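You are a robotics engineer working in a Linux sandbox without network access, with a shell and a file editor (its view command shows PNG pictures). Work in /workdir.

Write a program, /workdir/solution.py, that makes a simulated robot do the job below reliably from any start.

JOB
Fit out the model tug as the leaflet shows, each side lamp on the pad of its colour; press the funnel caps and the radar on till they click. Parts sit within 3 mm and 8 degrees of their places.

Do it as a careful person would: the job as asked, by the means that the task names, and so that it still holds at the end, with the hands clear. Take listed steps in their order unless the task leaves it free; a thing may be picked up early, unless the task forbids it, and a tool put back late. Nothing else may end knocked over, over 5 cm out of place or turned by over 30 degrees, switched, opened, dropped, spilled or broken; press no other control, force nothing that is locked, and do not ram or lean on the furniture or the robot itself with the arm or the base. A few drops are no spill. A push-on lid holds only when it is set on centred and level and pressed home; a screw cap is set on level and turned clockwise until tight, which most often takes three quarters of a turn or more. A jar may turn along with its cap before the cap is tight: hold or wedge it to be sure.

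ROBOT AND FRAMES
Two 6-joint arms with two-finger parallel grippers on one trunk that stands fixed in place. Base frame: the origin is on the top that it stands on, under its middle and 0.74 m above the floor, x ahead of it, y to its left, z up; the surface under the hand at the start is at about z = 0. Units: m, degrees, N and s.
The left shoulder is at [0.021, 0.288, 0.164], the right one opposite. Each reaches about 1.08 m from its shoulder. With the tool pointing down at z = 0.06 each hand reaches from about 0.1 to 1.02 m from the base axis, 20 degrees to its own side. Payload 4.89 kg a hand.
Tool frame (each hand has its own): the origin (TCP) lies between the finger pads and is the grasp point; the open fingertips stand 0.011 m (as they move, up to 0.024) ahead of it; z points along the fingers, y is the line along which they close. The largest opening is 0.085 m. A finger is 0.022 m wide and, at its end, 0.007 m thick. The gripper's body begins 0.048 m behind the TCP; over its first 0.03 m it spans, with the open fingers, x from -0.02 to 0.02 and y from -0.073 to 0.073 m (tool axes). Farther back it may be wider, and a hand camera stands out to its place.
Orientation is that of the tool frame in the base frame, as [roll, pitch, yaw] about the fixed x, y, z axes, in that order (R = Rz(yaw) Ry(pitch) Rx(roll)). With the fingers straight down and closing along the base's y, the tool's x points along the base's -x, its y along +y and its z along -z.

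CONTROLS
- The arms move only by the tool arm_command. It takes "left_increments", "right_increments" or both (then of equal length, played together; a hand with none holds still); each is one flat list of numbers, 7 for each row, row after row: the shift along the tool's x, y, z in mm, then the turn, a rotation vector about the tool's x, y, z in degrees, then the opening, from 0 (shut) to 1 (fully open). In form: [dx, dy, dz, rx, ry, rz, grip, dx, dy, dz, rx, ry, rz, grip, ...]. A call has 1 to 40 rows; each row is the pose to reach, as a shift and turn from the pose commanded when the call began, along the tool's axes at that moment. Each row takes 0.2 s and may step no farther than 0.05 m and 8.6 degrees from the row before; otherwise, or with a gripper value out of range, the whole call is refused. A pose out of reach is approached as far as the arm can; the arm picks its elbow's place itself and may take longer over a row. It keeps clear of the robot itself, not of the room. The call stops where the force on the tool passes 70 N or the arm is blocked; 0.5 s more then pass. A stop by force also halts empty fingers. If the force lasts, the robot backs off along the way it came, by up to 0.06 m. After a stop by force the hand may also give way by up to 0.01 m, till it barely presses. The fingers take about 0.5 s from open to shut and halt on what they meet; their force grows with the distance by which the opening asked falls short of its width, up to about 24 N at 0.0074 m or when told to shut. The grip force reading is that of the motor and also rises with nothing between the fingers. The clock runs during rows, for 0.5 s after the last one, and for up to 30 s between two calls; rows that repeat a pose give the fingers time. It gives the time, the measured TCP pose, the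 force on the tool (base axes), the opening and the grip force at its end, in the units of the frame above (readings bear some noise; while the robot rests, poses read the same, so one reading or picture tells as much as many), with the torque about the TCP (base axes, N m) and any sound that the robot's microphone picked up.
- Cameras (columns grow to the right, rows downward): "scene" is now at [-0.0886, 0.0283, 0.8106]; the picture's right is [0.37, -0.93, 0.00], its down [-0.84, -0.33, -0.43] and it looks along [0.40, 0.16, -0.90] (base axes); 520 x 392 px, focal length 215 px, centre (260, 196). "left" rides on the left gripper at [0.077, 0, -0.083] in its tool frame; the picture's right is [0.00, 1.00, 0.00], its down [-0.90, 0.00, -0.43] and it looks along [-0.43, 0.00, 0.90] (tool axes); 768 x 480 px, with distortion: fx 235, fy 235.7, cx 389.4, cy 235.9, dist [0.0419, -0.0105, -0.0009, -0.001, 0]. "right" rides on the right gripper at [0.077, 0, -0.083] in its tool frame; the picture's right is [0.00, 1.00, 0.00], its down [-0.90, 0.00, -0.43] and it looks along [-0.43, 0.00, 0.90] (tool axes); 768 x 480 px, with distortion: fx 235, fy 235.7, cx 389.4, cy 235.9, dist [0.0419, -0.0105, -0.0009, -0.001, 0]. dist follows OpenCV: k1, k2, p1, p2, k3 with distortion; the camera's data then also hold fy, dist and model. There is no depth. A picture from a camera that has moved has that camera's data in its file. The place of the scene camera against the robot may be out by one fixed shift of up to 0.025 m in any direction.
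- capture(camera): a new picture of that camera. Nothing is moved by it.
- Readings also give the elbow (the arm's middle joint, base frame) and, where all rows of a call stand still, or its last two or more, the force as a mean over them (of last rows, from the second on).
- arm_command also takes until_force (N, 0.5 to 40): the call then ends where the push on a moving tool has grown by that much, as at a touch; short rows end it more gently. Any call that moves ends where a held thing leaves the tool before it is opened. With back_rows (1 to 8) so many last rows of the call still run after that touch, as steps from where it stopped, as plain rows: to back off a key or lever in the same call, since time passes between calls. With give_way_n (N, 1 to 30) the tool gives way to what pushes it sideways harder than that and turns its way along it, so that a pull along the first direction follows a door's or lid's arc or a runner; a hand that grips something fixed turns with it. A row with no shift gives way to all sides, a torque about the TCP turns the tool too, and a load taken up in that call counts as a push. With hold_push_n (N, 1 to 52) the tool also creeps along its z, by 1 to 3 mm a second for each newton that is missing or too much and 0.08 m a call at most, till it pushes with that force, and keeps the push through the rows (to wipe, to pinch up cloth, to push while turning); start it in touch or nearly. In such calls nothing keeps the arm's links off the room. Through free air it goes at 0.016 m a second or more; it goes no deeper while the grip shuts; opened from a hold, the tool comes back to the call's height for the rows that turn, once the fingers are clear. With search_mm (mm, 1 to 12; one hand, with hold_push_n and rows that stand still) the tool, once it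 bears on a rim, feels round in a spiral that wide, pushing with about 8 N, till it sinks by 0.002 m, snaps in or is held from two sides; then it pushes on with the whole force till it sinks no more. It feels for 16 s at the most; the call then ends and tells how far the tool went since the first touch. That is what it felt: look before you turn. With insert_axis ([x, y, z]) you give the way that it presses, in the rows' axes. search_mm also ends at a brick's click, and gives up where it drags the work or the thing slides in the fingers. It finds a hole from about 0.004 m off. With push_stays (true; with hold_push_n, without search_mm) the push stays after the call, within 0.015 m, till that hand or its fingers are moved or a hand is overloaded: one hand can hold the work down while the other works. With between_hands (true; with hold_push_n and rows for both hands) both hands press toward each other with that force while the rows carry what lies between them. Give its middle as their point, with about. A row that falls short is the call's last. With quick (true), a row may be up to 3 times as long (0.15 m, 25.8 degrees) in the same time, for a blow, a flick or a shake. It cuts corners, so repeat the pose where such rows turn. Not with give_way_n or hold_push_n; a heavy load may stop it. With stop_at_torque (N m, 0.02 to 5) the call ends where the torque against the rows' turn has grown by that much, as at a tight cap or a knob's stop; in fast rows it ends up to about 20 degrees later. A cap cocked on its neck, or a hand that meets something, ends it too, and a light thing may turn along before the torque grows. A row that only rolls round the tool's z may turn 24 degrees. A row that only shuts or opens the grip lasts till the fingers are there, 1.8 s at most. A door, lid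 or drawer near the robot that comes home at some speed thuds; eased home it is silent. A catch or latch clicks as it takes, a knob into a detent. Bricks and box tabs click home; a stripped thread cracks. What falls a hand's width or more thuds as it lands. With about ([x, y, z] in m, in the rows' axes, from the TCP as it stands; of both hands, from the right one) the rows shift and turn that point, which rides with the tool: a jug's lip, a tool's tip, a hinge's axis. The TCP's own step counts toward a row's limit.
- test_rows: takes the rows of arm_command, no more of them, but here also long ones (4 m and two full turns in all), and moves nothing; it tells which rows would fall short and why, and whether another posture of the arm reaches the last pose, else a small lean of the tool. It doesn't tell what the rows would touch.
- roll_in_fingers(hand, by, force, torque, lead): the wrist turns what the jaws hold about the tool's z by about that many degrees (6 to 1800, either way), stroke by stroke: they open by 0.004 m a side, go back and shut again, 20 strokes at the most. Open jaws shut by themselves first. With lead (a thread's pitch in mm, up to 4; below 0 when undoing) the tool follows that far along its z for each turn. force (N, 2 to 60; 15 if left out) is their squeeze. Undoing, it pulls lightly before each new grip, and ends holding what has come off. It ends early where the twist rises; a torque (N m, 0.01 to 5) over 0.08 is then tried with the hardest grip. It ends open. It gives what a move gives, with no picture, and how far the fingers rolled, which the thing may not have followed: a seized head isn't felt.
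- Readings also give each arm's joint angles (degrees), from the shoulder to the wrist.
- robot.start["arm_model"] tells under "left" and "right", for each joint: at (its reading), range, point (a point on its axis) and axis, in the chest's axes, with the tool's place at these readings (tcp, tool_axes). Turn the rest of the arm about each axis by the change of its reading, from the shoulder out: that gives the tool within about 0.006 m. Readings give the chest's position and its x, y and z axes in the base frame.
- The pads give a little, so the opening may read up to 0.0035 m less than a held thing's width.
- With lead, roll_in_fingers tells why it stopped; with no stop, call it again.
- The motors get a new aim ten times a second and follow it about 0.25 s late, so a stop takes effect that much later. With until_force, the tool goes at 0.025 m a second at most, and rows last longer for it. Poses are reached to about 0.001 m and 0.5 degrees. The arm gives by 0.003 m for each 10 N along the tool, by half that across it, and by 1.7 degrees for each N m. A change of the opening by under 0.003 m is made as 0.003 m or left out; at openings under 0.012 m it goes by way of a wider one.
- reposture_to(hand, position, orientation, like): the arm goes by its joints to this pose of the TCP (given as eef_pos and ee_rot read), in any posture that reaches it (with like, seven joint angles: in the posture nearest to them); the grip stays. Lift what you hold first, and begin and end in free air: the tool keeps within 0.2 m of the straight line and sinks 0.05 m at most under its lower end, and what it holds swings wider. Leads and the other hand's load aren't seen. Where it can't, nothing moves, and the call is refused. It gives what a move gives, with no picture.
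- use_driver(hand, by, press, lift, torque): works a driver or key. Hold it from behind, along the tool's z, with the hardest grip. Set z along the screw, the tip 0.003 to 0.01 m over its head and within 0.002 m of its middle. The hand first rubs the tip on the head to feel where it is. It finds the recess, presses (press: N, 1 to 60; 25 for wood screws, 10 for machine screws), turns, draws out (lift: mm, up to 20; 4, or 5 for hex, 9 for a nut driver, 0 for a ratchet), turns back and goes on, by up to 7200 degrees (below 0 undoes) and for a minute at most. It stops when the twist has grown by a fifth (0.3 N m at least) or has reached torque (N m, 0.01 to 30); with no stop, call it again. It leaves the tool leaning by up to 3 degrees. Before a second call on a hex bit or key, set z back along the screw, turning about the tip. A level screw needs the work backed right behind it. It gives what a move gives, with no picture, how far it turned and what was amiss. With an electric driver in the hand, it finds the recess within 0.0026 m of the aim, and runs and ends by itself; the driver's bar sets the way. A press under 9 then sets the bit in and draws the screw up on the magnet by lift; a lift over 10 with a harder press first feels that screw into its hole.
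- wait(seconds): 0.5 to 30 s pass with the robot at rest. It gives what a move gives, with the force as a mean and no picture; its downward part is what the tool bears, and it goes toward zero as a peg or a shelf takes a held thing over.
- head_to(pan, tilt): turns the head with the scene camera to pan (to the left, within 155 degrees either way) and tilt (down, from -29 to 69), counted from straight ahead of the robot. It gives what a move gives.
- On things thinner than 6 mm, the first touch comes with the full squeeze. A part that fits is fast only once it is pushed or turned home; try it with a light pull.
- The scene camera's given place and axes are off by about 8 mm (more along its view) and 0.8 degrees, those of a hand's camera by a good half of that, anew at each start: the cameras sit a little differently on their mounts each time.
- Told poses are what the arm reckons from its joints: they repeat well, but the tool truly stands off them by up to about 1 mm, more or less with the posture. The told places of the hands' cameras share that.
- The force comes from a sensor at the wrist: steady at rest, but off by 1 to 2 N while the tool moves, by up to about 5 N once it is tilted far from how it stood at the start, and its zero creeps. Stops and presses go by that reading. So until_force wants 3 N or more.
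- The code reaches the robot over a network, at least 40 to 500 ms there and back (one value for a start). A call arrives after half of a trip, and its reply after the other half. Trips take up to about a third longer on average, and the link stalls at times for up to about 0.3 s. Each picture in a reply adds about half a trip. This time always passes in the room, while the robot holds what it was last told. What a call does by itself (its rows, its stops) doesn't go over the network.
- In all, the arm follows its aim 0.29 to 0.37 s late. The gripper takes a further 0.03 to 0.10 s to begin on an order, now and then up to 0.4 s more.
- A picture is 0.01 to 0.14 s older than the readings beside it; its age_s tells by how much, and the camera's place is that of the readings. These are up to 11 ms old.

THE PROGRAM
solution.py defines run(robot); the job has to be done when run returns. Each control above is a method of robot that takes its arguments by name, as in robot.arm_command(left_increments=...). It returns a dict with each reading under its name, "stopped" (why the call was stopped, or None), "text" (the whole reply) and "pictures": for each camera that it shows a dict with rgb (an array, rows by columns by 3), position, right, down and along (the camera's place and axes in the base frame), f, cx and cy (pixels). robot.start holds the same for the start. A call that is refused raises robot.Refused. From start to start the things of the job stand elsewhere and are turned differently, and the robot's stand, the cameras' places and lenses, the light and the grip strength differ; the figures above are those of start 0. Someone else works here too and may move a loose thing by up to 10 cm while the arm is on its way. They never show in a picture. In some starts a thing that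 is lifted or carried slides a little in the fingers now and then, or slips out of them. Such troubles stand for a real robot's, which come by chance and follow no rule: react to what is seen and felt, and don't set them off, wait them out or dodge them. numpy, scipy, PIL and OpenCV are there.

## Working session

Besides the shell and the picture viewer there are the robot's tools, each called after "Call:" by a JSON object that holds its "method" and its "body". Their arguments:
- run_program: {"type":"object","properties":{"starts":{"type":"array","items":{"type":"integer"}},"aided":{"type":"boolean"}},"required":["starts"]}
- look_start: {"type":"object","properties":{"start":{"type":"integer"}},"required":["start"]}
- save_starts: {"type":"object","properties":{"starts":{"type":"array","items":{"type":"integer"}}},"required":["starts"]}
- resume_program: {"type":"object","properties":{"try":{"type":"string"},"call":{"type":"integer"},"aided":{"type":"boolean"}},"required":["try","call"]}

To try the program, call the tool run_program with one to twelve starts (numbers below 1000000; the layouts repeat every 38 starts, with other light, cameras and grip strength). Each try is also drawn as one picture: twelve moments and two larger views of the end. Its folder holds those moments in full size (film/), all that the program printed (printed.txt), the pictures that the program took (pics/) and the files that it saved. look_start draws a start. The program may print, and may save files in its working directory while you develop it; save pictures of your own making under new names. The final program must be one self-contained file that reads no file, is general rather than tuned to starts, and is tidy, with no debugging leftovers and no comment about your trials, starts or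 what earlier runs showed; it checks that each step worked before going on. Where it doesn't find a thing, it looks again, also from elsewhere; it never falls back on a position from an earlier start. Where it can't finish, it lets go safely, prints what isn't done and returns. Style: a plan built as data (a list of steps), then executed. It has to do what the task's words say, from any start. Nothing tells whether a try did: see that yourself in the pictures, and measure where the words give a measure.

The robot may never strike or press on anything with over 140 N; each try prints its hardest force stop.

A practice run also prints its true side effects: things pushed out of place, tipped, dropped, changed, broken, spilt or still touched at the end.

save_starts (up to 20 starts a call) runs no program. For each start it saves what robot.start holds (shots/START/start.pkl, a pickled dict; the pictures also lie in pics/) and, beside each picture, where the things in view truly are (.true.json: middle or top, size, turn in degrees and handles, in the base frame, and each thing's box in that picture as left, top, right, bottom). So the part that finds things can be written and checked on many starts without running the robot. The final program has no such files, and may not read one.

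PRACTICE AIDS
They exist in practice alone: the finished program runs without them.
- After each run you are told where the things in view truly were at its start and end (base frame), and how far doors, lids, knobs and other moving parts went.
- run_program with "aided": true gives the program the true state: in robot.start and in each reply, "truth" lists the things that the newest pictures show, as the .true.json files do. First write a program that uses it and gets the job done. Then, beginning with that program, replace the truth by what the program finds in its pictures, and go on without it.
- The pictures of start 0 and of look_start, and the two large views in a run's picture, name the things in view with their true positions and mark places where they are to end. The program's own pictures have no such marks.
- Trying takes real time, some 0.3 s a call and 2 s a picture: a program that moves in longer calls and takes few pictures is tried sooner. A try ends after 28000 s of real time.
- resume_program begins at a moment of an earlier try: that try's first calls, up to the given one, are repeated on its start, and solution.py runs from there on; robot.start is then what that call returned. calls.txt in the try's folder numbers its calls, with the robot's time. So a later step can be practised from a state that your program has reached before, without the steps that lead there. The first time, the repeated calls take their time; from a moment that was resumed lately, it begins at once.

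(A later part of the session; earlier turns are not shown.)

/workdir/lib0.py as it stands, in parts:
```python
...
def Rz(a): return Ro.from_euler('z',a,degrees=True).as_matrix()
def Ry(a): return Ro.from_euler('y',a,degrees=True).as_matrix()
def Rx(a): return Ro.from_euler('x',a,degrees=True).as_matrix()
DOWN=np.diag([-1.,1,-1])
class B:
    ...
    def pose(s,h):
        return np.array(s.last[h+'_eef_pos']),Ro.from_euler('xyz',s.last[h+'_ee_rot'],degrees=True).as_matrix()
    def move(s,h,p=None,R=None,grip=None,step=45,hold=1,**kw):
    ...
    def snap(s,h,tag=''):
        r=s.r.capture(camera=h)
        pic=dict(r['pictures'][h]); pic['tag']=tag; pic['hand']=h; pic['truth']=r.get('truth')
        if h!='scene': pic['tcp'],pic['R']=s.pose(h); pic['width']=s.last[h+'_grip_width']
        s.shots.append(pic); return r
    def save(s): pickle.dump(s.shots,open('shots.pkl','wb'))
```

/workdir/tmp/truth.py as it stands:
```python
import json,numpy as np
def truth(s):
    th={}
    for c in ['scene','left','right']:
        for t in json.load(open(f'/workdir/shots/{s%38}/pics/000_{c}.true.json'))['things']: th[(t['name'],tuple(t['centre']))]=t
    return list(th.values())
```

```bash
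cd /workdir; cat lib0.py > solution.py; cat >> solution.py <<'EOF'
def run(robot):
    b=B(robot)
    for h,sg in (('left',1),('right',-1)):
        y0=0.2*sg
        for (x,y,z,yaw,pit,rol,g) in [(0.38,y0,0.25,0,0,0,1),(0.36,y0,0.2,0,25,0,.7),(0.33,y0,0.16,0,25,0,.4),(0.36,y0+.06,0.16,50,20,0,.2),(0.3,y0+.06,0.16,90,10,0,0),(0.36,y0-.06,0.16,-50,20,0,1),(0.3,y0-.06,0.16,-90,10,0,1),
              (0.4,y0,0.16,0,-20,0,1),(0.38,y0-0.1*sg,0.16,0,0,25,1),(0.38,y0+0.1*sg,0.16,0,0,-25,1),(0.3,0.0,0.2,0,25,0,1),(0.38,y0+0.1*sg,0.24,0,25,0,1)]:
            r=b.move(h,[x,y,z],Rz(yaw)@Ry(pit)@Rx(rol)@DOWN,grip=g,hold=2); b.snap(h,'cal')
            print(h,r[h+'_eef_pos'],r[h+'_ee_rot'],r[h+'_joint angles'],r[h+'_contact_force'],r[h+'_grip_width'])
        b.move(h,[0.42,0.42*sg,0.3],DOWN)
    for h,sg in (('left',1),('right',-1)):
        p0,R0=b.pose(h)
        for ang in [-90,-60,-30,0,30]:
            for r in [0.24,0.22,0.2,0.18,0.16]:
                p=np.array([0.06+r*np.cos(np.radians(ang)),sg*(0.42+r*np.sin(np.radians(ang))),0.03])
                q=p+[0,0,0.1]
                t=robot.test_rows(**{h+'_increments':[float(v) for v in list(R0.T@(q-p0)*1000)+[0,0,0,0.5]+list(R0.T@(p-p0)*1000)+[0,0,0,0.5]]})
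                if h=='left' and ang in(-90,0): print(ang,r,{k:v for k,v in t.items() if k!='truth'})
    b.save()
EOF
```

```text
(no output)
```

Call:
{"method": "run_program", "body": {"starts": [5]}}

```text
start 5: the program ran to its end; ended at 82 s after 100 calls; force stops 0; side effects: none; picture: runs/005_start5/film.png
truly, at the start (base frame, m): tug hull middle [0.265, 0.055, 0.046], turned -90.0 degrees; deckhouse middle [0.314, 0.333, 0.027], turned -86.0 degrees; wheelhouse middle [0.459, 0.264, 0.027], turned 13.0 degrees; funnel middle [0.211, -0.153, 0.032], turned 107.0 degrees; funnel middle [0.301, -0.378, 0.011], turned 0.0 degrees; wheelhouse roof middle [0.432, 0.338, 0.019], turned 179.0 degrees; mast middle [0.345, 0.067, 0.039], turned -115.0 degrees; searchlight middle [0.339, -0.346, 0.013], turned -65.0 degrees; red side lamp middle [0.465, -0.124, 0.018], turned -21.0 degrees; green side lamp middle [0.506, -0.246, 0.01], turned -30.0 degrees; towing winch middle [0.486, 0.458, 0.02], turned -145.0 degrees; work boat middle [0.378, 0.193, 0.017], turned -29.0 degrees; capstan middle [0.436, -0.33, 0.021], turned 106.0 degrees; bollard middle [0.37, -0.297, 0.018], turned -1.0 degrees; bollard middle [0.439, -0.04, 0.018], turned 16.0 degrees; bollard middle [0.494, -0.304, 0.007], turned -89.0 degrees
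truly, at the end (base frame, m): tug hull middle [0.265, 0.055, 0.046], turned -90.0 degrees; deckhouse middle [0.314, 0.333, 0.027], turned -86.0 degrees; wheelhouse middle [0.459, 0.264, 0.027], turned 13.0 degrees; funnel middle [0.211, -0.153, 0.032], turned 107.0 degrees; funnel middle [0.301, -0.378, 0.011], turned 0.0 degrees; wheelhouse roof middle [0.432, 0.338, 0.019], turned 179.0 degrees; mast middle [0.345, 0.067, 0.039], turned -115.0 degrees; searchlight middle [0.339, -0.346, 0.013], turned -65.0 degrees; red side lamp middle [0.465, -0.124, 0.018], turned -21.0 degrees; green side lamp middle [0.506, -0.246, 0.01], turned -30.0 degrees; towing winch middle [0.486, 0.458, 0.02], turned -145.0 degrees; work boat middle [0.378, 0.193, 0.017], turned -29.0 degrees; capstan middle [0.436, -0.33, 0.021], turned 106.0 degrees; bollard middle [0.37, -0.297, 0.018], turned -1.0 degrees; bollard middle [0.439, -0.04, 0.018], turned 16.0 degrees; bollard middle [0.494, -0.304, 0.007], turned -89.0 degrees
[-15.0, 0.0, 0.0] degrees about the base axes)", 'left hand would fall short': "row 2 (row 2: the arm would meet the robot's body; short by 0.01 m and 0.0 degrees; no clear posture reaches the last pose from here; it does with the tool turned by [-15.0, 0.0, 0.0] degrees about the base axes)", 'pictures': {}}
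0 0.22 {'stopped': None, 'text': "left hand would fall short: row 2 (row 2: the arm would meet the robot's body; short by 0.028 m and 0.0 degrees; no clear posture reaches the last pose from here; it does with the tool turned by [-11.0, 11.0, 0.0] degrees about the base axes)", 'left hand would fall short': "row 2 (row 2: the arm would meet the robot's body; short by 0.028 m and 0.0 degrees; no clear posture reaches the last pose from here; it does with the tool turned by [-11.0, 11.0, 0.0] degrees about the base axes)", 'pictures': {}}
0 0.2 {'stopped': None, 'text': "left hand would fall short: row 1, 2 (row 1: the arm would meet the robot's body; short by 0.004 m and 0.0 degrees; no clear posture reaches the last pose from here; it does with the tool turned by [-11.0, 11.0, 0.0] degrees about the base axes)", 'left hand would fall short': "row 1, 2 (row 1: the arm would meet the robot's body; short by 0.004 m and 0.0 degrees; no clear posture reaches the last pose from here; it does with the tool turned by [-11.0, 11.0, 0.0] degrees about the base axes)", 'pictures': {}}
0 0.18 {'stopped': None, 'text': "left hand would fall short: row 1, 2 (row 1: the arm would meet the robot's body; short by 0.032 m and 0.0 degrees; no clear posture reaches the last pose from here; it does with the tool turned by [-11.0, 11.0, 0.0] degrees about the base axes)", 'left hand would fall short': "row 1, 2 (row 1: the arm would meet the robot's body; short by 0.032 m and 0.0 degrees; no clear posture reaches the last pose from here; it does with the tool turned by [-11.0, 11.0, 0.0] degrees about the base axes)", 'pictures': {}}
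0 0.16 {'stopped': None, 'text': "left hand would fall short: row 1, 2 (row 1: the arm would meet the robot's body; short by 0.057 m and 0.0 degrees; no clear posture reaches the last pose from here; it does with the tool turned by [-21.0, 21.0, 0.0] degrees about the base axes)", 'left hand would fall short': "row 1, 2 (row 1: the arm would meet the robot's body; short by 0.057 m and 0.0 degrees; no clear posture reaches the last pose from here; it does with the tool turned by [-21.0, 21.0, 0.0] degrees about the base axes)", 'pictures': {}}
```

```bash
cd /workdir; cut -c1-330 runs/005_start5/printed.txt | head -30; python3 -c "
import pickle,cv2,numpy as np
S=pickle.load(open('runs/005_start5/shots.pkl','rb'))
L=[cv2.resize(s['rgb'][...,::-1],None,fx=.5,fy=.5,interpolation=cv2.INTER_AREA) for s in S]
cv2.imwrite('tmp/a.png',np.vstack([np.hstack(L[i*4:i*4+4]) for i in range(6)]))
"
```

```text
left [0.3803, 0.2, 0.2503] [-179.9, 0.1, -180.0] [14.3, -16.3, 0.0, 118.1, 101.8, 90.0, 14.3] [-1.3, 0.8, 0.1] 0.0851
left [0.3594, 0.2, 0.2] [-180.0, -25.0, 179.9] [11.7, -3.2, 0.0, 112.1, 84.4, 85.1, 10.6] [-0.9, 1.1, 1.0] 0.0592
left [0.3306, 0.2, 0.16] [-180.0, -25.0, 179.9] [12.5, -4.6, 0.0, 119.8, 90.7, 84.8, 11.3] [-1.2, 1.4, 1.6] 0.0344
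left [0.3597, 0.2603, 0.1597] [180.0, -20.0, -129.9] [-6.3, -15.5, 0.0, 129.8, 99.5, 76.3, 42.0] [-1.0, 0.7, 0.6] 0.0173
left [0.2997, 0.2596, 0.1597] [179.9, -9.9, -89.9] [-3.7, -35.0, 0.0, 141.7, 106.0, 80.1, 86.3] [-0.4, 0.6, 0.4] 0.0
left [0.3603, 0.1402, 0.1604] [-180.0, -20.1, 130.0] [28.4, 3.5, 0.0, 111.9, 96.6, 97.2, -20.4] [-0.1, -0.4, 0.4] 0.0851
left [0.3001, 0.1401, 0.1599] [179.8, -10.0, 90.0] [33.8, -9.8, 0.0, 126.3, 111.1, 98.4, -55.8] [0.0, -1.3, 0.2] 0.0851
left [0.3996, 0.1999, 0.1596] [179.9, 19.9, -179.9] [17.3, -14.6, 0.0, 138.9, 143.3, 95.9, 16.5] [-0.8, -1.9, -1.1] 0.0851
left [0.3797, 0.1003, 0.1608] [155.3, 0.1, 179.8] [38.2, 8.7, 0.0, 108.0, 100.9, 109.3, 40.7] [-0.1, -1.0, 0.2] 0.0851
left [0.3801, 0.2994, 0.1605] [-155.1, 0.0, -179.9] [-21.4, -23.0, 0.0, 136.8, 104.2, 66.9, -23.3] [-1.4, 1.2, -0.1] 0.0851
left [0.2992, 0.0006, 0.1995] [179.8, -24.9, 179.8] [36.6, 8.3, 0.0, 101.1, 88.8, 75.7, 33.8] [-1.2, 1.5, 1.6] 0.0851
left [0.379, 0.3001, 0.2392] [180.0, -25.3, -179.7] [-2.0, -7.4, 0.0, 109.9, 77.2, 90.7, -1.5] [-1.6, 1.3, 1.4] 0.0851
right [0.38, -0.2003, 0.2502] [-180.0, 0.0, -180.0] [14.3, -16.3, 0.0, 118.0, 101.7, 90.0, 14.3] [0.7, -0.5, 0.3] 0.0851
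right [0.3595, -0.2, 0.2] [-179.9, -25.2, 180.0] [11.7, -3.1, 0.0, 112.0, 84.2, 85.1, 10.6] [0.8, 0.4, 1.4] 0.0599
right [0.3302, -0.1999, 0.1601] [-179.9, -24.7, 180.0] [12.6, -4.8, 0.0, 119.9, 90.9, 84.9, 11.5] [1.2, 0.6, 0.7] 0.034
right [0.3598, -0.1396, 0.1605] [179.8, -19.9, -130.2] [28.3, 3.4, 0.0, 112.0, 96.7, 97.0, -20.3] [0.5, -0.3, -0.3] 0.0173
right [0.3004, -0.1408, 0.16] [-179.8, -10.2, -89.7] [33.9, -9.8, 0.0, 126.3, 111.1, 98.6, -56.1] [1.1, 0.0, -0.1] 0.0
right [0.3599, -0.2601, 0.1588] [179.8, -20.3, 129.9] [-6.5, -15.5, 0.0, 129.9, 99.6, 76.0, 41.8] [0.2, 0.2, 1.1] 0.0851
right [0.2998, -0.2598, 0.1596] [-179.8, -9.8, 89.9] [-3.7, -34.8, 0.0, 141.6, 106.0, 80.2, 86.4] [0.8, -0.4, 0.0] 0.0851
right [0.4, -0.1995, 0.1607] [179.9, 20.1, 179.9] [17.3, -14.7, 0.0, 138.9, 143.4, 95.8, 16.4] [-0.4, -1.4, -0.7] 0.0851
right [0.3795, -0.1005, 0.1601] [155.2, 0.1, -179.9] [14.0, -8.7, 0.0, 132.1, 129.8, 66.0, 15.3] [0.0, -1.2, 0.5] 0.0851
right [0.3807, -0.2994, 0.1595] [-155.1, 0.0, 180.0] [14.6, -10.1, 0.0, 129.4, 112.6, 114.0, 16.0] [0.5, 0.3, -1.2] 0.0851
right [0.3, -0.0003, 0.2002] [-179.9, -25.3, -179.9] [36.5, 8.4, 0.0, 100.9, 88.5, 75.4, 33.7] [0.8, -0.3, 0.4] 0.0851
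right [0.3791, -0.3011, 0.2393] [179.8, -24.8, 179.9] [-2.2, -7.9, 0.0, 110.2, 77.6, 90.7, -1.8] [0.6, 1.0, 0.3] 0.0851
-90 0.24 {'stopped': None, 'text': "left hand would fall short: row 2 (row 2: the arm would meet the robot's body; short by 0.01 m and 0.0 degrees; no clear posture reaches the last pose from here; it does with the tool turned by [-15.0, 0.0, 0.0] degrees about the base axes)", 'left hand would fall short': "row 2 (row 2: the ar
-90 0.22 {'stopped': None, 'text': "left hand would fall short: row 2 (row 2: the arm would meet the robot's body; short by 0.029 m and 0.0 degrees; no clear posture reaches the last pose from here; it does with the tool turned by [11.0, 11.0, 0.0] degrees about the base axes)", 'left hand would fall short': "row 2 (row 2: the a
-90 0.2 {'stopped': None, 'text': "left hand would fall short: row 2 (row 2: the arm would meet the robot's body; short by 0.042 m and 0.0 degrees; no clear posture reaches the last pose from here; it does with the tool turned by [11.0, 11.0, 0.0] degrees about the base axes)", 'left hand would fall short': "row 2 (row 2: the ar
-90 0.18 {'stopped': None, 'text': "left hand would fall short: row 1, 2 (row 1: the arm would meet the robot's body; short by 0.111 m and 0.0 degrees; no clear posture reaches the last pose from here; it does with the tool turned by [15.0, 0.0, 0.0] degrees about the base axes)", 'left hand would fall short': "row 1, 2 (row 1: 
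-90 0.16 {'stopped': None, 'text': "left hand would fall short: row 1, 2 (row 1: the arm would meet the robot's body; short by 0.162 m and 0.0 degrees; no clear posture reaches the last pose from here; it does with the tool turned by [21.0, 21.0, 0.0] degrees about the base axes)", 'left hand would fall short': "row 1, 2 (row 1:
0 0.24 {'stopped': None, 'text': "left hand would fall short: row 2 (row 2: the arm would meet the robot's body; short by 0.01 m and 0.0 degrees; no clear posture reaches the last pose from here; it does with the tool turned by [-15.0, 0.0, 0.0] degrees about the base axes)", 'left hand would fall short': "row 2 (row 2: the arm 
```

View /workdir/tmp/a.png

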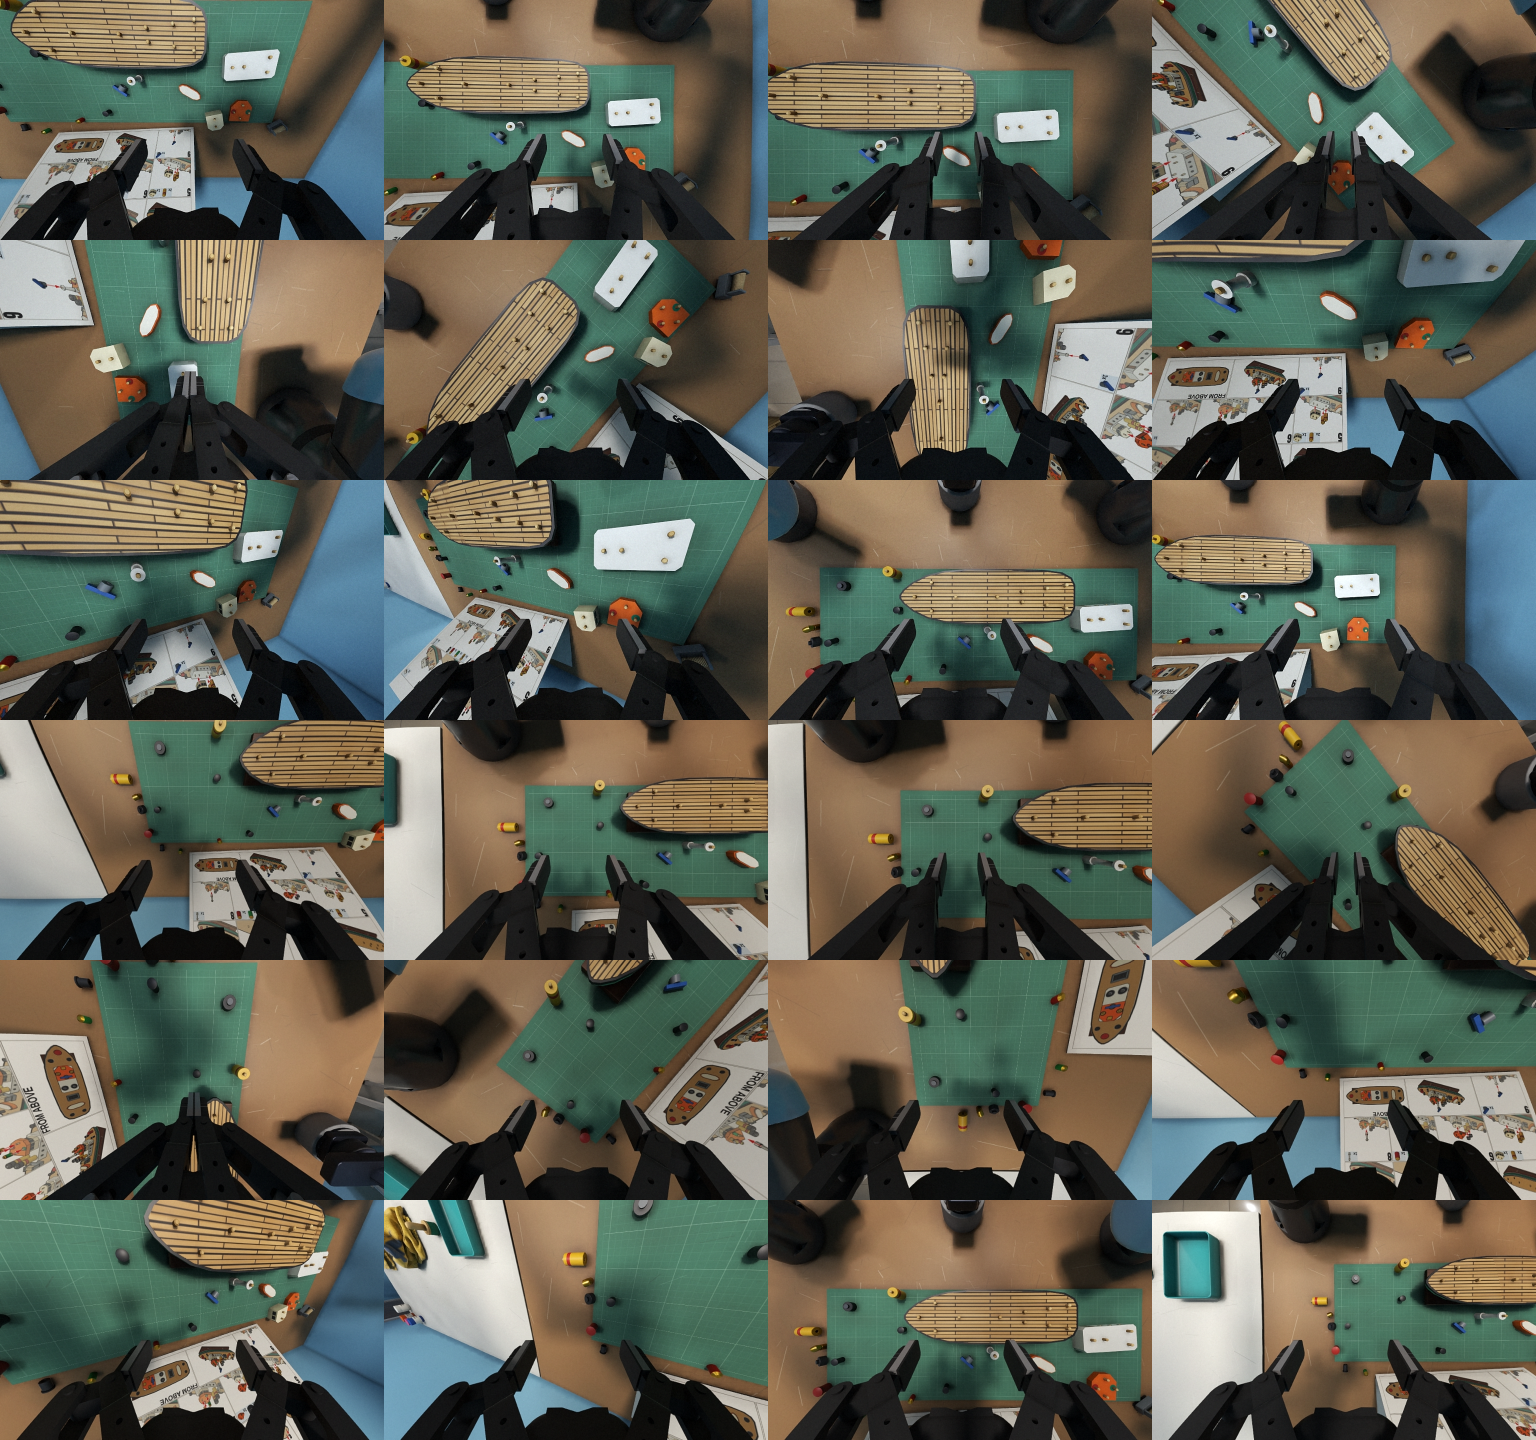

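```bash
cd /workdir; cat > tmp/ba.py <<'EOF'
import pickle,cv2,numpy as np,sys,time
from scipy.spatial.transform import Rotation as Ro
from scipy.optimize import least_squares
np.set_printoptions(precision=2,suppress=True,linewidth=200)
def told(p): return np.array(p['position']),np.c_[p['right'],p['down'],p['along']]
def cam(p,x):
    t,R=told(p); return t+R@x[:3]*1e-3, R@Ro.from_rotvec(x[3:6],degrees=True).as_matrix()
def proj(p,c,P):
    d=(P-c[0])@c[1]; z=np.maximum(d[...,2],1e-3); x=d[...,0]/z; y=d[...,1]/z
    k1,k2,p1,p2,k3=p['dist']; r=np.minimum(x*x+y*y,4); f=1+k1*r+k2*r*r
    return np.stack([p['f']*(x*f+2*p1*x*y+p2*(r+2*x*x))+p['cx'], p['fy']*(y*f+p1*(r+2*y*y)+2*p2*x*y)+p['cy']],-1)
def rays(p,uv):
    K=np.array([[p['f'],0,p['cx']],[0,p['fy'],p['cy']],[0,0,1]])
    n=cv2.undistortPointsIter(np.array(uv,float).reshape(-1,1,2),K,p['dist'],None,None,(3,30,1e-9)).reshape(-1,2)
    return np.c_[n,np.ones(len(n))]
RES=0.0008
def grid(z):
    X,Y=np.meshgrid(np.arange(0.05,0.52,RES),np.arange(-0.5,0.5,RES),indexing='ij'); return np.stack([X,Y,X*0+z],-1)
def tracks(S,x,z,rad):
    G=grid(z); O=[];M=[];U=[]
    for p in S:
        c=cam(p,x); uv=proj(p,c,G).astype('f4')
        g=np.log(p['rgb'].astype('f4').sum(2)+30)
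        o=cv2.remap(g,uv[...,0],uv[...,1],cv2.INTER_CUBIC)
        d=G-c[0]; 
        m=(uv[...,0]>2)&(uv[...,0]<765)&(uv[...,1]>2)&(uv[...,1]<275)&(np.hypot(d[...,0],d[...,1])<-1.4*d[...,2])
        o=cv2.GaussianBlur(o,(0,0),0.8)-cv2.GaussianBlur(o,(0,0),3)
        o=np.tanh(o/0.04)
        O.append(o);M.append(cv2.erode(m.astype('u1'),np.ones((35,35),'u1')));U.append(uv)
    T=[];h=15; used=np.ones(G.shape[:2],'u1')
    for i in np.argsort([p['position'][2] for p in S]):
        pts=cv2.goodFeaturesToTrack(O[i],150,0.02,18,mask=M[i]&used,blockSize=11)
        if pts is None: continue
        for c,r in pts.reshape(-1,2).astype(int):
            if min(r,c)<h+rad+1 or r>G.shape[0]-h-rad-2 or c>G.shape[1]-h-rad-2: continue
            t=[(i,U[i][r,c])]
            for j in range(len(S)):
                if j==i or not M[j][r,c]: continue
                s=cv2.matchTemplate(O[j][r-h-rad:r+h+rad+1,c-h-rad:c+h+rad+1],O[i][r-h:r+h+1,c-h:c+h+1],cv2.TM_CCOEFF_NORMED)
                a,b=np.unravel_index(s.argmax(),s.shape)
                if s[a,b]<0.7 or min(a,b)==0 or max(a,b)==2*rad: continue
                da=(s[a-1,b]-s[a+1,b])/(2*(s[a-1,b]+s[a+1,b]-2*s[a,b])); db=(s[a,b-1]-s[a,b+1])/(2*(s[a,b-1]+s[a,b+1]-2*s[a,b]))
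                P=G[r,c]+np.array([a+da-rad,b+db-rad,0])*RES
                t.append((j,proj(S[j],cam(S[j],x),P)))
            if len(t)>=3: T.append(t); cv2.circle(used,(int(c),int(r)),14,0,-1)
    return T
def solve(S,T,x,free=False,intr=False):
    v=np.array([j for t in T for j,u in t]); k=np.array([n for n,t in enumerate(T) for _ in t]); uv=np.array([u for t in T for j,u in t])
    w=np.ones(len(v)); n=len(S)
    def res(y,full=False):
        p=dict(S[0])
        if intr: p['f']*=1+y[6]*.01; p['fy']*=1+y[6]*.01; p['cx']+=y[7]; p['cy']+=y[8]; p['dist']=p['dist']+np.array([y[9]*.01,0,0,0,0])
        r=rays(p,uv); r/=np.linalg.norm(r,axis=1)[:,None]
        C=[cam(q,y[:6]) for q in S]
        if free: C=[(t+y[10+6*i:13+6*i]*1e-3,Ro.from_rotvec(y[13+6*i:16+6*i],degrees=True).as_matrix()@R) for i,(t,R) in enumerate(C)]
        o=np.array([c[0] for c in C])[v]; d=np.einsum('nij,nj->ni',np.array([c[1] for c in C])[v],r)
        Q=np.eye(3)-d[:,:,None]*d[:,None]
        A=np.zeros((len(T),3,3)); b=np.zeros((len(T),3)); np.add.at(A,k,Q*w[:,None,None]); np.add.at(b,k,np.einsum('nij,nj->ni',Q,o)*w[:,None])
        P=np.linalg.solve(A+1e-9*np.eye(3),b[...,None])[...,0]
        e=np.einsum('nij,nj->ni',Q,P[k]-o)/np.linalg.norm(P[k]-o,axis=1)[:,None]*235
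        if full: return e,P
        pri=np.r_[y[:3]/20,y[3:6]/2,y[6:10]*.1]
        if free: pri=np.r_[pri,(y[10:].reshape(-1,6)/[.5,.5,.5,.1,.1,.1]).ravel()*.3]
        return np.r_[(e*np.sqrt(w)[:,None]).ravel(),pri]
    y=np.r_[x[:6],np.zeros(4+6*n*free)]
    for sc in [3,1.5,.7,.4,.3,.3]:
        y=least_squares(res,y,max_nfev=4).x; e,P=res(y,1); en=np.linalg.norm(e,axis=1); w=1/(1+(en/sc)**2)**2+1e-4
    print('n',len(T),len(v),'med',np.median(en).round(3),'x',y[:10])
    if free: print(y[10:].reshape(-1,6))
    return y[:6],P,k,en
if __name__=='__main__':
    A=pickle.load(open(sys.argv[1],'rb'))
    for h in ['left','right']:
        S=[p for p in A if p['hand']==h and p['tag']=='cal']; x=np.zeros(6)
        for rad in (14,5):
            t0=time.time();T=tracks(S,x,0.006,rad); x,P,k,en=solve(S,T,x); print(time.time()-t0)
        T+=tracks(S,x,0.071,4)
        solve(S,T,x); solve(S,T,x,intr=True); x2,P,k,en=solve(S,T,x,free=True)
        print(np.histogram(P[:,2]*1000,np.arange(-3,12,1))[0],np.histogram(P[:,2]*1000,np.arange(65,80,1))[0])
        R=S[0]['R']; c=cam(S[0],x); print('cam in tool',R.T@(c[0]-S[0]['tcp'])*1000, R.T@(S[0]['position']-S[0]['tcp'])*1000)
EOF
python3 tmp/ba.py runs/005_start5/shots.pkl
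```

```text
n 256 1040 med 0.693 x [ 5.89  1.19  0.78  0.03  0.09 -0.43  0.    0.    0.    0.  ]
4.376321315765381
n 153 547 med 0.489 x [ 6.55  0.62  1.09 -0.11 -0.07 -0.45  0.    0.    0.    0.  ]
3.31365966796875
n 228 889 med 0.457 x [ 5.7   0.32  0.81 -0.19  0.09 -0.43  0.    0.    0.    0.  ]
n 228 889 med 0.466 x [ 6.34  1.6   0.31  0.13  0.27 -0.39  0.42  1.72 -0.07  0.09]
n 228 889 med 0.202 x [ 3.9   1.36  1.1   0.07  0.51 -0.41 -0.   -0.   -0.    0.  ]
[[-0.12 -0.07  0.26  0.03 -0.    0.07]
 [ 0.22  0.1   0.31 -0.02  0.03 -0.02]
 [-0.03 -0.4  -0.01  0.    0.01 -0.02]
 [ 0.17  0.14 -0.05 -0.05  0.03 -0.03]
 [ 0.06 -0.38 -0.18  0.08 -0.06  0.  ]
 [ 0.07 -0.22  0.13 -0.01 -0.01 -0.01]
 [-0.32 -0.09 -0.3  -0.03 -0.05 -0.01]
 [ 0.17  0.26 -0.18 -0.1   0.05  0.05]
 [ 0.07  0.33  0.02  0.07 -0.   -0.01]
 [-0.31  0.03  0.   -0.05  0.02  0.06]
 [ 0.1   0.18 -0.11  0.04  0.02 -0.2 ]
 [-0.08  0.12  0.11  0.01 -0.01  0.06]]
[ 0  0  0  3  2  7  1  8 12 20 17  4  4  4] [ 0  2  4  4  5  4  5 10 24  9  1  0  0  2]
cam in tool [ 75.53   7.7  -82.12] [ 76.56   1.16 -82.84]
n 459 2258 med 0.196 x [ 0.76 -0.42 -1.02 -0.2   0.11  0.08  0.    0.    0.    0.  ]
3.9957971572875977
n 370 1833 med 0.176 x [ 0.84 -0.63 -1.02 -0.25  0.09  0.08  0.    0.    0.    0.  ]
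3.151407480239868
n 469 2227 med 0.185 x [ 0.71 -0.61 -1.02 -0.25  0.12  0.09  0.    0.    0.    0.  ]
n 469 2227 med 0.172 x [ 0.19 -0.7  -1.15 -0.11  0.09  0.09  0.16 -0.66 -0.68  0.06]
n 469 2227 med 0.134 x [ 0.97 -0.49 -1.07 -0.22  0.07  0.1  -0.   -0.   -0.   -0.  ]
[[-0.02  0.04 -0.02 -0.02 -0.    0.01]
 [ 0.72  0.51 -0.21 -0.02  0.12  0.03]
 [-0.77  0.37 -0.02 -0.08 -0.18 -0.03]
 [ 0.04  0.2  -0.   -0.02  0.03 -0.01]
 [ 0.55 -0.53  0.17  0.12  0.07 -0.03]
 [-0.08 -0.24 -0.02  0.04  0.03  0.01]
 [-0.19 -0.32 -0.12  0.08 -0.06 -0.  ]
 [-0.09 -0.08  0.13  0.   -0.02 -0.01]
 [-0.1  -0.01  0.06 -0.04 -0.03  0.01]
 [-0.04 -0.2   0.2  -0.    0.   -0.02]
 [-0.04  0.04 -0.2   0.04  0.01  0.02]
 [ 0.03  0.25 -0.   -0.02  0.01  0.  ]]
[  3   4   6  14   4   4   8   5   8  30 130  58  11   9] [ 1  1  3  2  4  2  4 12 20  0  0  0  1  0]
cam in tool [ 77.91   1.34 -83.85] [ 76.9   0.5 -83.2]
```

```bash
cd /workdir; (cd tmp; python3 -c "
from truth import *
for s in (33,):
  for t in truth(s): print(t['name'],t['centre'],t['yaw'],t['tilt'])
"); cat lib0.py > solution.py; cat >> solution.py <<'EOF'
def run(robot):
    b=B(robot); T={}
    def note(r):
        for t in r['truth']:
            if not any(u['name']==t['name'] and np.linalg.norm(np.subtract(u['centre'],t['centre']))<0.003 for u in T.values()): T[len(T)]=t
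    b.move('left',[0.42,0.42,0.3],DOWN)
    for p in [[0.4,-0.3,0.14],[0.3,-0.2,0.14],[0.42,-0.1,0.14],[0.42,0.1,0.14]]:
        b.move('right',p,DOWN); note(b.snap('right','s'))
    note(robot.start)
    for t in T.values(): print(t['name'],t['centre'],t['yaw'],t['tilt'],t['size'])
    b.move('right',[0.42,-0.3,0.3],DOWN)
    for h,o,sg,names in (('right','left',-1,['bollard','capstan','funnel','funnel cap','searchlight','red side lamp','mast','radar']),('left','right',1,['work boat','towing winch','wheelhouse','wheelhouse roof','deckhouse'])):
        b.move(h,[0.4,0.3*sg,0.35],DOWN,grip=1); b.move(o,[0.4,-0.3*sg,0.35],DOWN,grip=1)
        # viewer points toward the holder, its camera on top
        Rv=Rz(90*sg)@Ry(-75)@Rz(180)@DOWN
        C=np.array([0.38,0.0,0.33])
        b.move(o,[0.4,-0.2*sg,0.3],Rz(90*sg)@Rz(180)@DOWN)
        b.move(o,C-np.array([0,0.075*sg,0])-Rv@np.array([0.077,0,-0.083]),Rv)
        print('viewer',b.pose(o),b.last[o+'_joint angles'])
        for n in names:
            c=[t for t in T.values() if t['name']==n and (t['tilt']<3 or n=='radar') and np.hypot(t['centre'][0]-.06,t['centre'][1]-.42*sg)>0.225]
            if not c: print('none',n); continue
            t=min(c,key=lambda t:abs(t['centre'][1]+0.2)); p=np.array(t['centre']); top=t['foot_top_z'][1]; foot=t['foot_top_z'][0]
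            yaw=0; w=t['size'][1]
            if n in('work boat','towing winch'): yaw=t['yaw']+90; w=t['size'][0]
            if n in('wheelhouse','wheelhouse roof','deckhouse','radar'): yaw=t['yaw']
            yaw=(yaw+90)%180-90
            R=Rz(yaw)@DOWN; p[2]=max(foot+0.028,top-(0.006 if sg<0 and n not in('funnel','mast') else 0.015))
            if n=='radar': p[2]=foot+0.024
            b.move(h,[p[0],0.22*sg,0.2],DOWN)
            b.move(h,p+[0,0,0.1],R,grip=min(1,(w+0.02)/0.085)); b.move(h,p,R,until_force=8); b.snap(h,'pre '+n)
            r=b.move(h,p,R,grip=0,hold=3); print(n,'width',r[h+'_grip_width'],r[h+'_grip_force'],r[h+'_contact_force'],p)
            b.move(h,p+[0,0,0.1],R); b.snap(h,'held '+n)
            b.move(h,[0.38,0.2*sg,0.33],Rz(-90*sg)@DOWN)
            k=np.array([0,0,t['centre'][2]-p[2]]); k=DOWN.T@k
            off=np.array([0,0.0*sg,0]) if sg<0 else np.array([0,0.03*sg,0])
            for Rh in (Rz(-90*sg)@Ry(-70)@DOWN,Rz(-90*sg)@Ry(10)@DOWN,Rz(-90*sg+45*sg)@Ry(10)@DOWN):
                b.move(h,C+off+[0,0,-0.025]-Rh@k,Rh); b.snap(o,'show '+n)
            b.move(h,[0.38,0.2*sg,0.33],Rz(-90*sg)@DOWN); b.move(h,[p[0],0.22*sg,0.2],DOWN)
            b.move(h,p+[0,0,0.1],R); b.move(h,p+[0,0,0.001],R,until_force=8); b.move(h,grip=min(1,(w+0.02)/0.085),hold=2); b.move(h,p+[0,0,0.1],R)
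            b.save()
        b.move(o,[0.4,-0.2*sg,0.3],Rz(90*sg)@Rz(180)@DOWN); b.move(o,[0.4,-0.3*sg,0.35],Rz(90*sg)@Rz(180-10*sg)@DOWN)
    b.save()
EOF
```

```text
tug hull [0.261, 0.124, 0.046] 94.0 0
wheelhouse [0.401, 0.235, 0.027] 59.0 0
funnel [0.15, -0.035, 0.024] -44.0 0
funnel [0.159, -0.179, 0.011] 90.0 90
wheelhouse roof [0.33, 0.349, 0.019] -90.0 0
mast [0.361, 0.015, 0.039] -119.0 0
searchlight [0.345, -0.259, 0.021] -16.0 0
red side lamp [0.483, -0.113, 0.01] 92.0 0
green side lamp [0.343, -0.082, 0.018] -179.0 0
towing winch [0.474, 0.45, 0.024] 34.0 0
work boat [0.407, 0.324, 0.017] -141.0 0
capstan [0.214, -0.253, 0.021] -78.0 0
bollard [0.46, -0.063, 0.018] -172.0 0
bollard [0.427, -0.091, 0.018] 97.0 0
bollard [0.38, -0.024, 0.018] -75.0 0
bollard [0.401, 0.131, 0.018] -76.0 0
```

Call:
{"method": "run_program", "body": {"starts": [33], "aided": true}}

```text
start 33: the program ran to its end; ended at 417 s after 222 calls; force stops 1, the hardest at 81 N; side effects: none; picture: runs/006_start33/film.png
truly, at the start (base frame, m): tug hull middle [0.261, 0.124, 0.046], turned 94.0 degrees; wheelhouse middle [0.401, 0.235, 0.027], turned 59.0 degrees; funnel middle [0.15, -0.035, 0.024], turned -44.0 degrees; funnel middle [0.159, -0.179, 0.011], turned 90.0 degrees; wheelhouse roof middle [0.33, 0.349, 0.019], turned -90.0 degrees; mast middle [0.361, 0.015, 0.039], turned -119.0 degrees; searchlight middle [0.345, -0.259, 0.021], turned -16.0 degrees; red side lamp middle [0.483, -0.113, 0.01], turned 92.0 degrees; green side lamp middle [0.343, -0.082, 0.018], turned -179.0 degrees; towing winch middle [0.474, 0.45, 0.024], turned 34.0 degrees; work boat middle [0.407, 0.324, 0.017], turned -141.0 degrees; capstan middle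 [0.214, -0.253, 0.021], turned -78.0 degrees; bollard middle [0.46, -0.063, 0.018], turned -172.0 degrees; bollard middle [0.427, -0.091, 0.018], turned 97.0 degrees; bollard middle [0.38, -0.024, 0.018], turned -75.0 degrees; bollard middle [0.401, 0.131, 0.018], turned -76.0 degrees
truly, at the end (base frame, m): tug hull middle [0.261, 0.124, 0.046], turned 94.0 degrees; deckhouse middle [0.219, 0.5, 0.026], turned -49.0 degrees; wheelhouse middle [0.4, 0.233, 0.027], turned 59.0 degrees; funnel middle [0.151, -0.036, 0.024], turned -41.0 degrees; funnel middle [0.159, -0.179, 0.011], turned 90.0 degrees; wheelhouse roof middle [0.33, 0.349, 0.019], turned -90.0 degrees; mast middle [0.361, 0.015, 0.039], turned -119.0 degrees; searchlight middle [0.048, -0.19, 0.007], turned 85.0 degrees; red side lamp middle [0.483, -0.114, 0.01], turned 92.0 degrees; green side lamp middle [0.343, -0.082, 0.018], turned -179.0 degrees; towing winch middle [0.482, 0.451, 0.022], turned 36.0 degrees; work boat middle [0.406, 0.325, 0.017], turned -141.0 degrees; capstan middle [0.214, -0.253, 0.021], turned -78.0 degrees; bollard middle [0.427, -0.091, 0.018], turned 98.0 degrees; bollard middle [0.401, 0.131, 0.018], turned -76.0 degrees; funnel cap middle [0.278, -0.107, 0.016], turned -2.0 degrees
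, 0.018] -172.0 0 [0.016, 0.016, 0.02]
bollard [0.427, -0.091, 0.018] 97.0 0 [0.016, 0.016, 0.02]
bollard [0.38, -0.024, 0.018] -75.0 0 [0.016, 0.016, 0.02]
bollard [0.401, 0.131, 0.018] -76.0 0 [0.016, 0.016, 0.02]
viewer (array([0.3805, 0.0148, 0.2345]), array([[-0.0032, -1.    ,  0.0039],
       [-0.2605, -0.0029, -0.9655],
       [ 0.9655, -0.0041, -0.2605]])) [6.5, 4.6, 0.0, 142.8, 171.1, 16.5, 114.3]
bollard width 0.0156 39.0 [0.4, -0.2, 0.5] [ 0.427 -0.091  0.036]
capstan width 0.0 28.6 [0.4, -0.7, -0.1] [ 0.214 -0.253  0.036]
funnel width 0.0221 38.9 [0.3, -0.3, 0.3] [ 0.15  -0.035  0.033]
none funnel cap
searchlight width 0.0143 38.6 [0.2, -0.1, -0.6] [ 0.345 -0.259  0.036]
STOP stopped in row 6 (right hand): the held thing left the tool; the commanded pose is now the measured one
STOP stopped in row 4 (right hand): the force on the tool changed by as much as was asked; the commanded pose now lies on the row's line, as far along as the tool got
red side lamp width 0.0129 39.2 [-1.7, -3.2, 12.8] [ 0.483 -0.113  0.028]
STOP stopped in row 4 (right hand): the force on the tool changed by as much as was asked; the commanded pose now lies on the row's line, as far along as the tool got
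STOP stopped in row 1 (right hand): the force on the tool changed by as much as was asked (hand on the other arm); the commanded pose now lies on the row's line, as far along as the tool got
STOP stopped in row 4 (left hand): the force on the tool passed its limit at 81 N (the readings are from after the stop) (hand on the other arm); the commanded pose is now the measured one
mast width 0.0 31.4 [0.8, -2.0, 2.1] [0.361 0.015 0.056]
STOP stopped in row 1 (right hand): the force on the tool changed by as much as was asked (hand on the other arm); the commanded pose now lies on the row's line, as far along as the tool got
none radar
viewer (array([ 0.3806, -0.0144,  0.2344]), array([[-0.0041,  1.    ,  0.0005],
       [ 0.2605,  0.0005,  0.9655],
       [ 0.9655,  0.0041, -0.2605]])) [6.6, 4.4, 0.0, 142.6, 169.8, 16.4, 113.4]
work boat width 0.0241 38.9 [-1.3, -0.8, 3.1] [0.407 0.324 0.036]
STOP stopped in row 4 (left hand): the force on the tool changed by as much as was asked; the commanded pose now lies on the row's line, as far along as the tool got
towing winch width 0.0279 38.5 [-0.1, -0.9, 2.8] [0.474 0.45  0.036]
wheelhouse width 0.0459 39.1 [-0.3, -0.5, -0.1] [0.401 0.235 0.036]
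wheelhouse roof width 0.0581 38.9 [0.1, -0.6, 0.2] [0.33  0.349 0.036]
none deckhouse
```

```bash
cd /workdir; python3 -c "
import pickle,cv2,numpy as np
S=pickle.load(open('runs/006_start33/shots.pkl','rb'))
print([s['tag'] for s in S])
L=[s['rgb'][0:300,240:540,::-1] for s in S if s['tag'].startswith('show') and s['tag'][5:] in ('bollard','funnel','searchlight','red side lamp')]
L=[cv2.resize(l,None,fx=1.3,fy=1.3,interpolation=cv2.INTER_CUBIC) for l in L]
cv2.imwrite('tmp/a.png',np.hstack([np.vstack(L[i*3:i*3+3]) for i in range(4)]))
L=[s['rgb'][0:300,200:580,::-1] for s in S if s['tag'].startswith('show') and s['hand']=='right']
cv2.imwrite('tmp/b.png',np.hstack([np.vstack(L[i*3:i*3+3]) for i in range(4)]))
"
```

```text
['s', 's', 's', 's', 'pre bollard', 'held bollard', 'show bollard', 'show bollard', 'show bollard', 'pre capstan', 'held capstan', 'show capstan', 'show capstan', 'show capstan', 'pre funnel', 'held funnel', 'show funnel', 'show funnel', 'show funnel', 'pre searchlight', 'held searchlight', 'show searchlight', 'show searchlight', 'show searchlight', 'pre red side lamp', 'held red side lamp', 'show red side lamp', 'show red side lamp', 'show red side lamp', 'pre mast', 'held mast', 'show mast', 'show mast', 'show mast', 'pre work boat', 'held work boat', 'show work boat', 'show work boat', 'show work boat', 'pre towing winch', 'held towing winch', 'show towing winch', 'show towing winch', 'show towing winch', 'pre wheelhouse', 'held wheelhouse', 'show wheelhouse', 'show wheelhouse', 'show wheelhouse', 'pre wheelhouse roof', 'held wheelhouse roof', 'show wheelhouse roof', 'show wheelhouse roof', 'show wheelhouse roof']
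```

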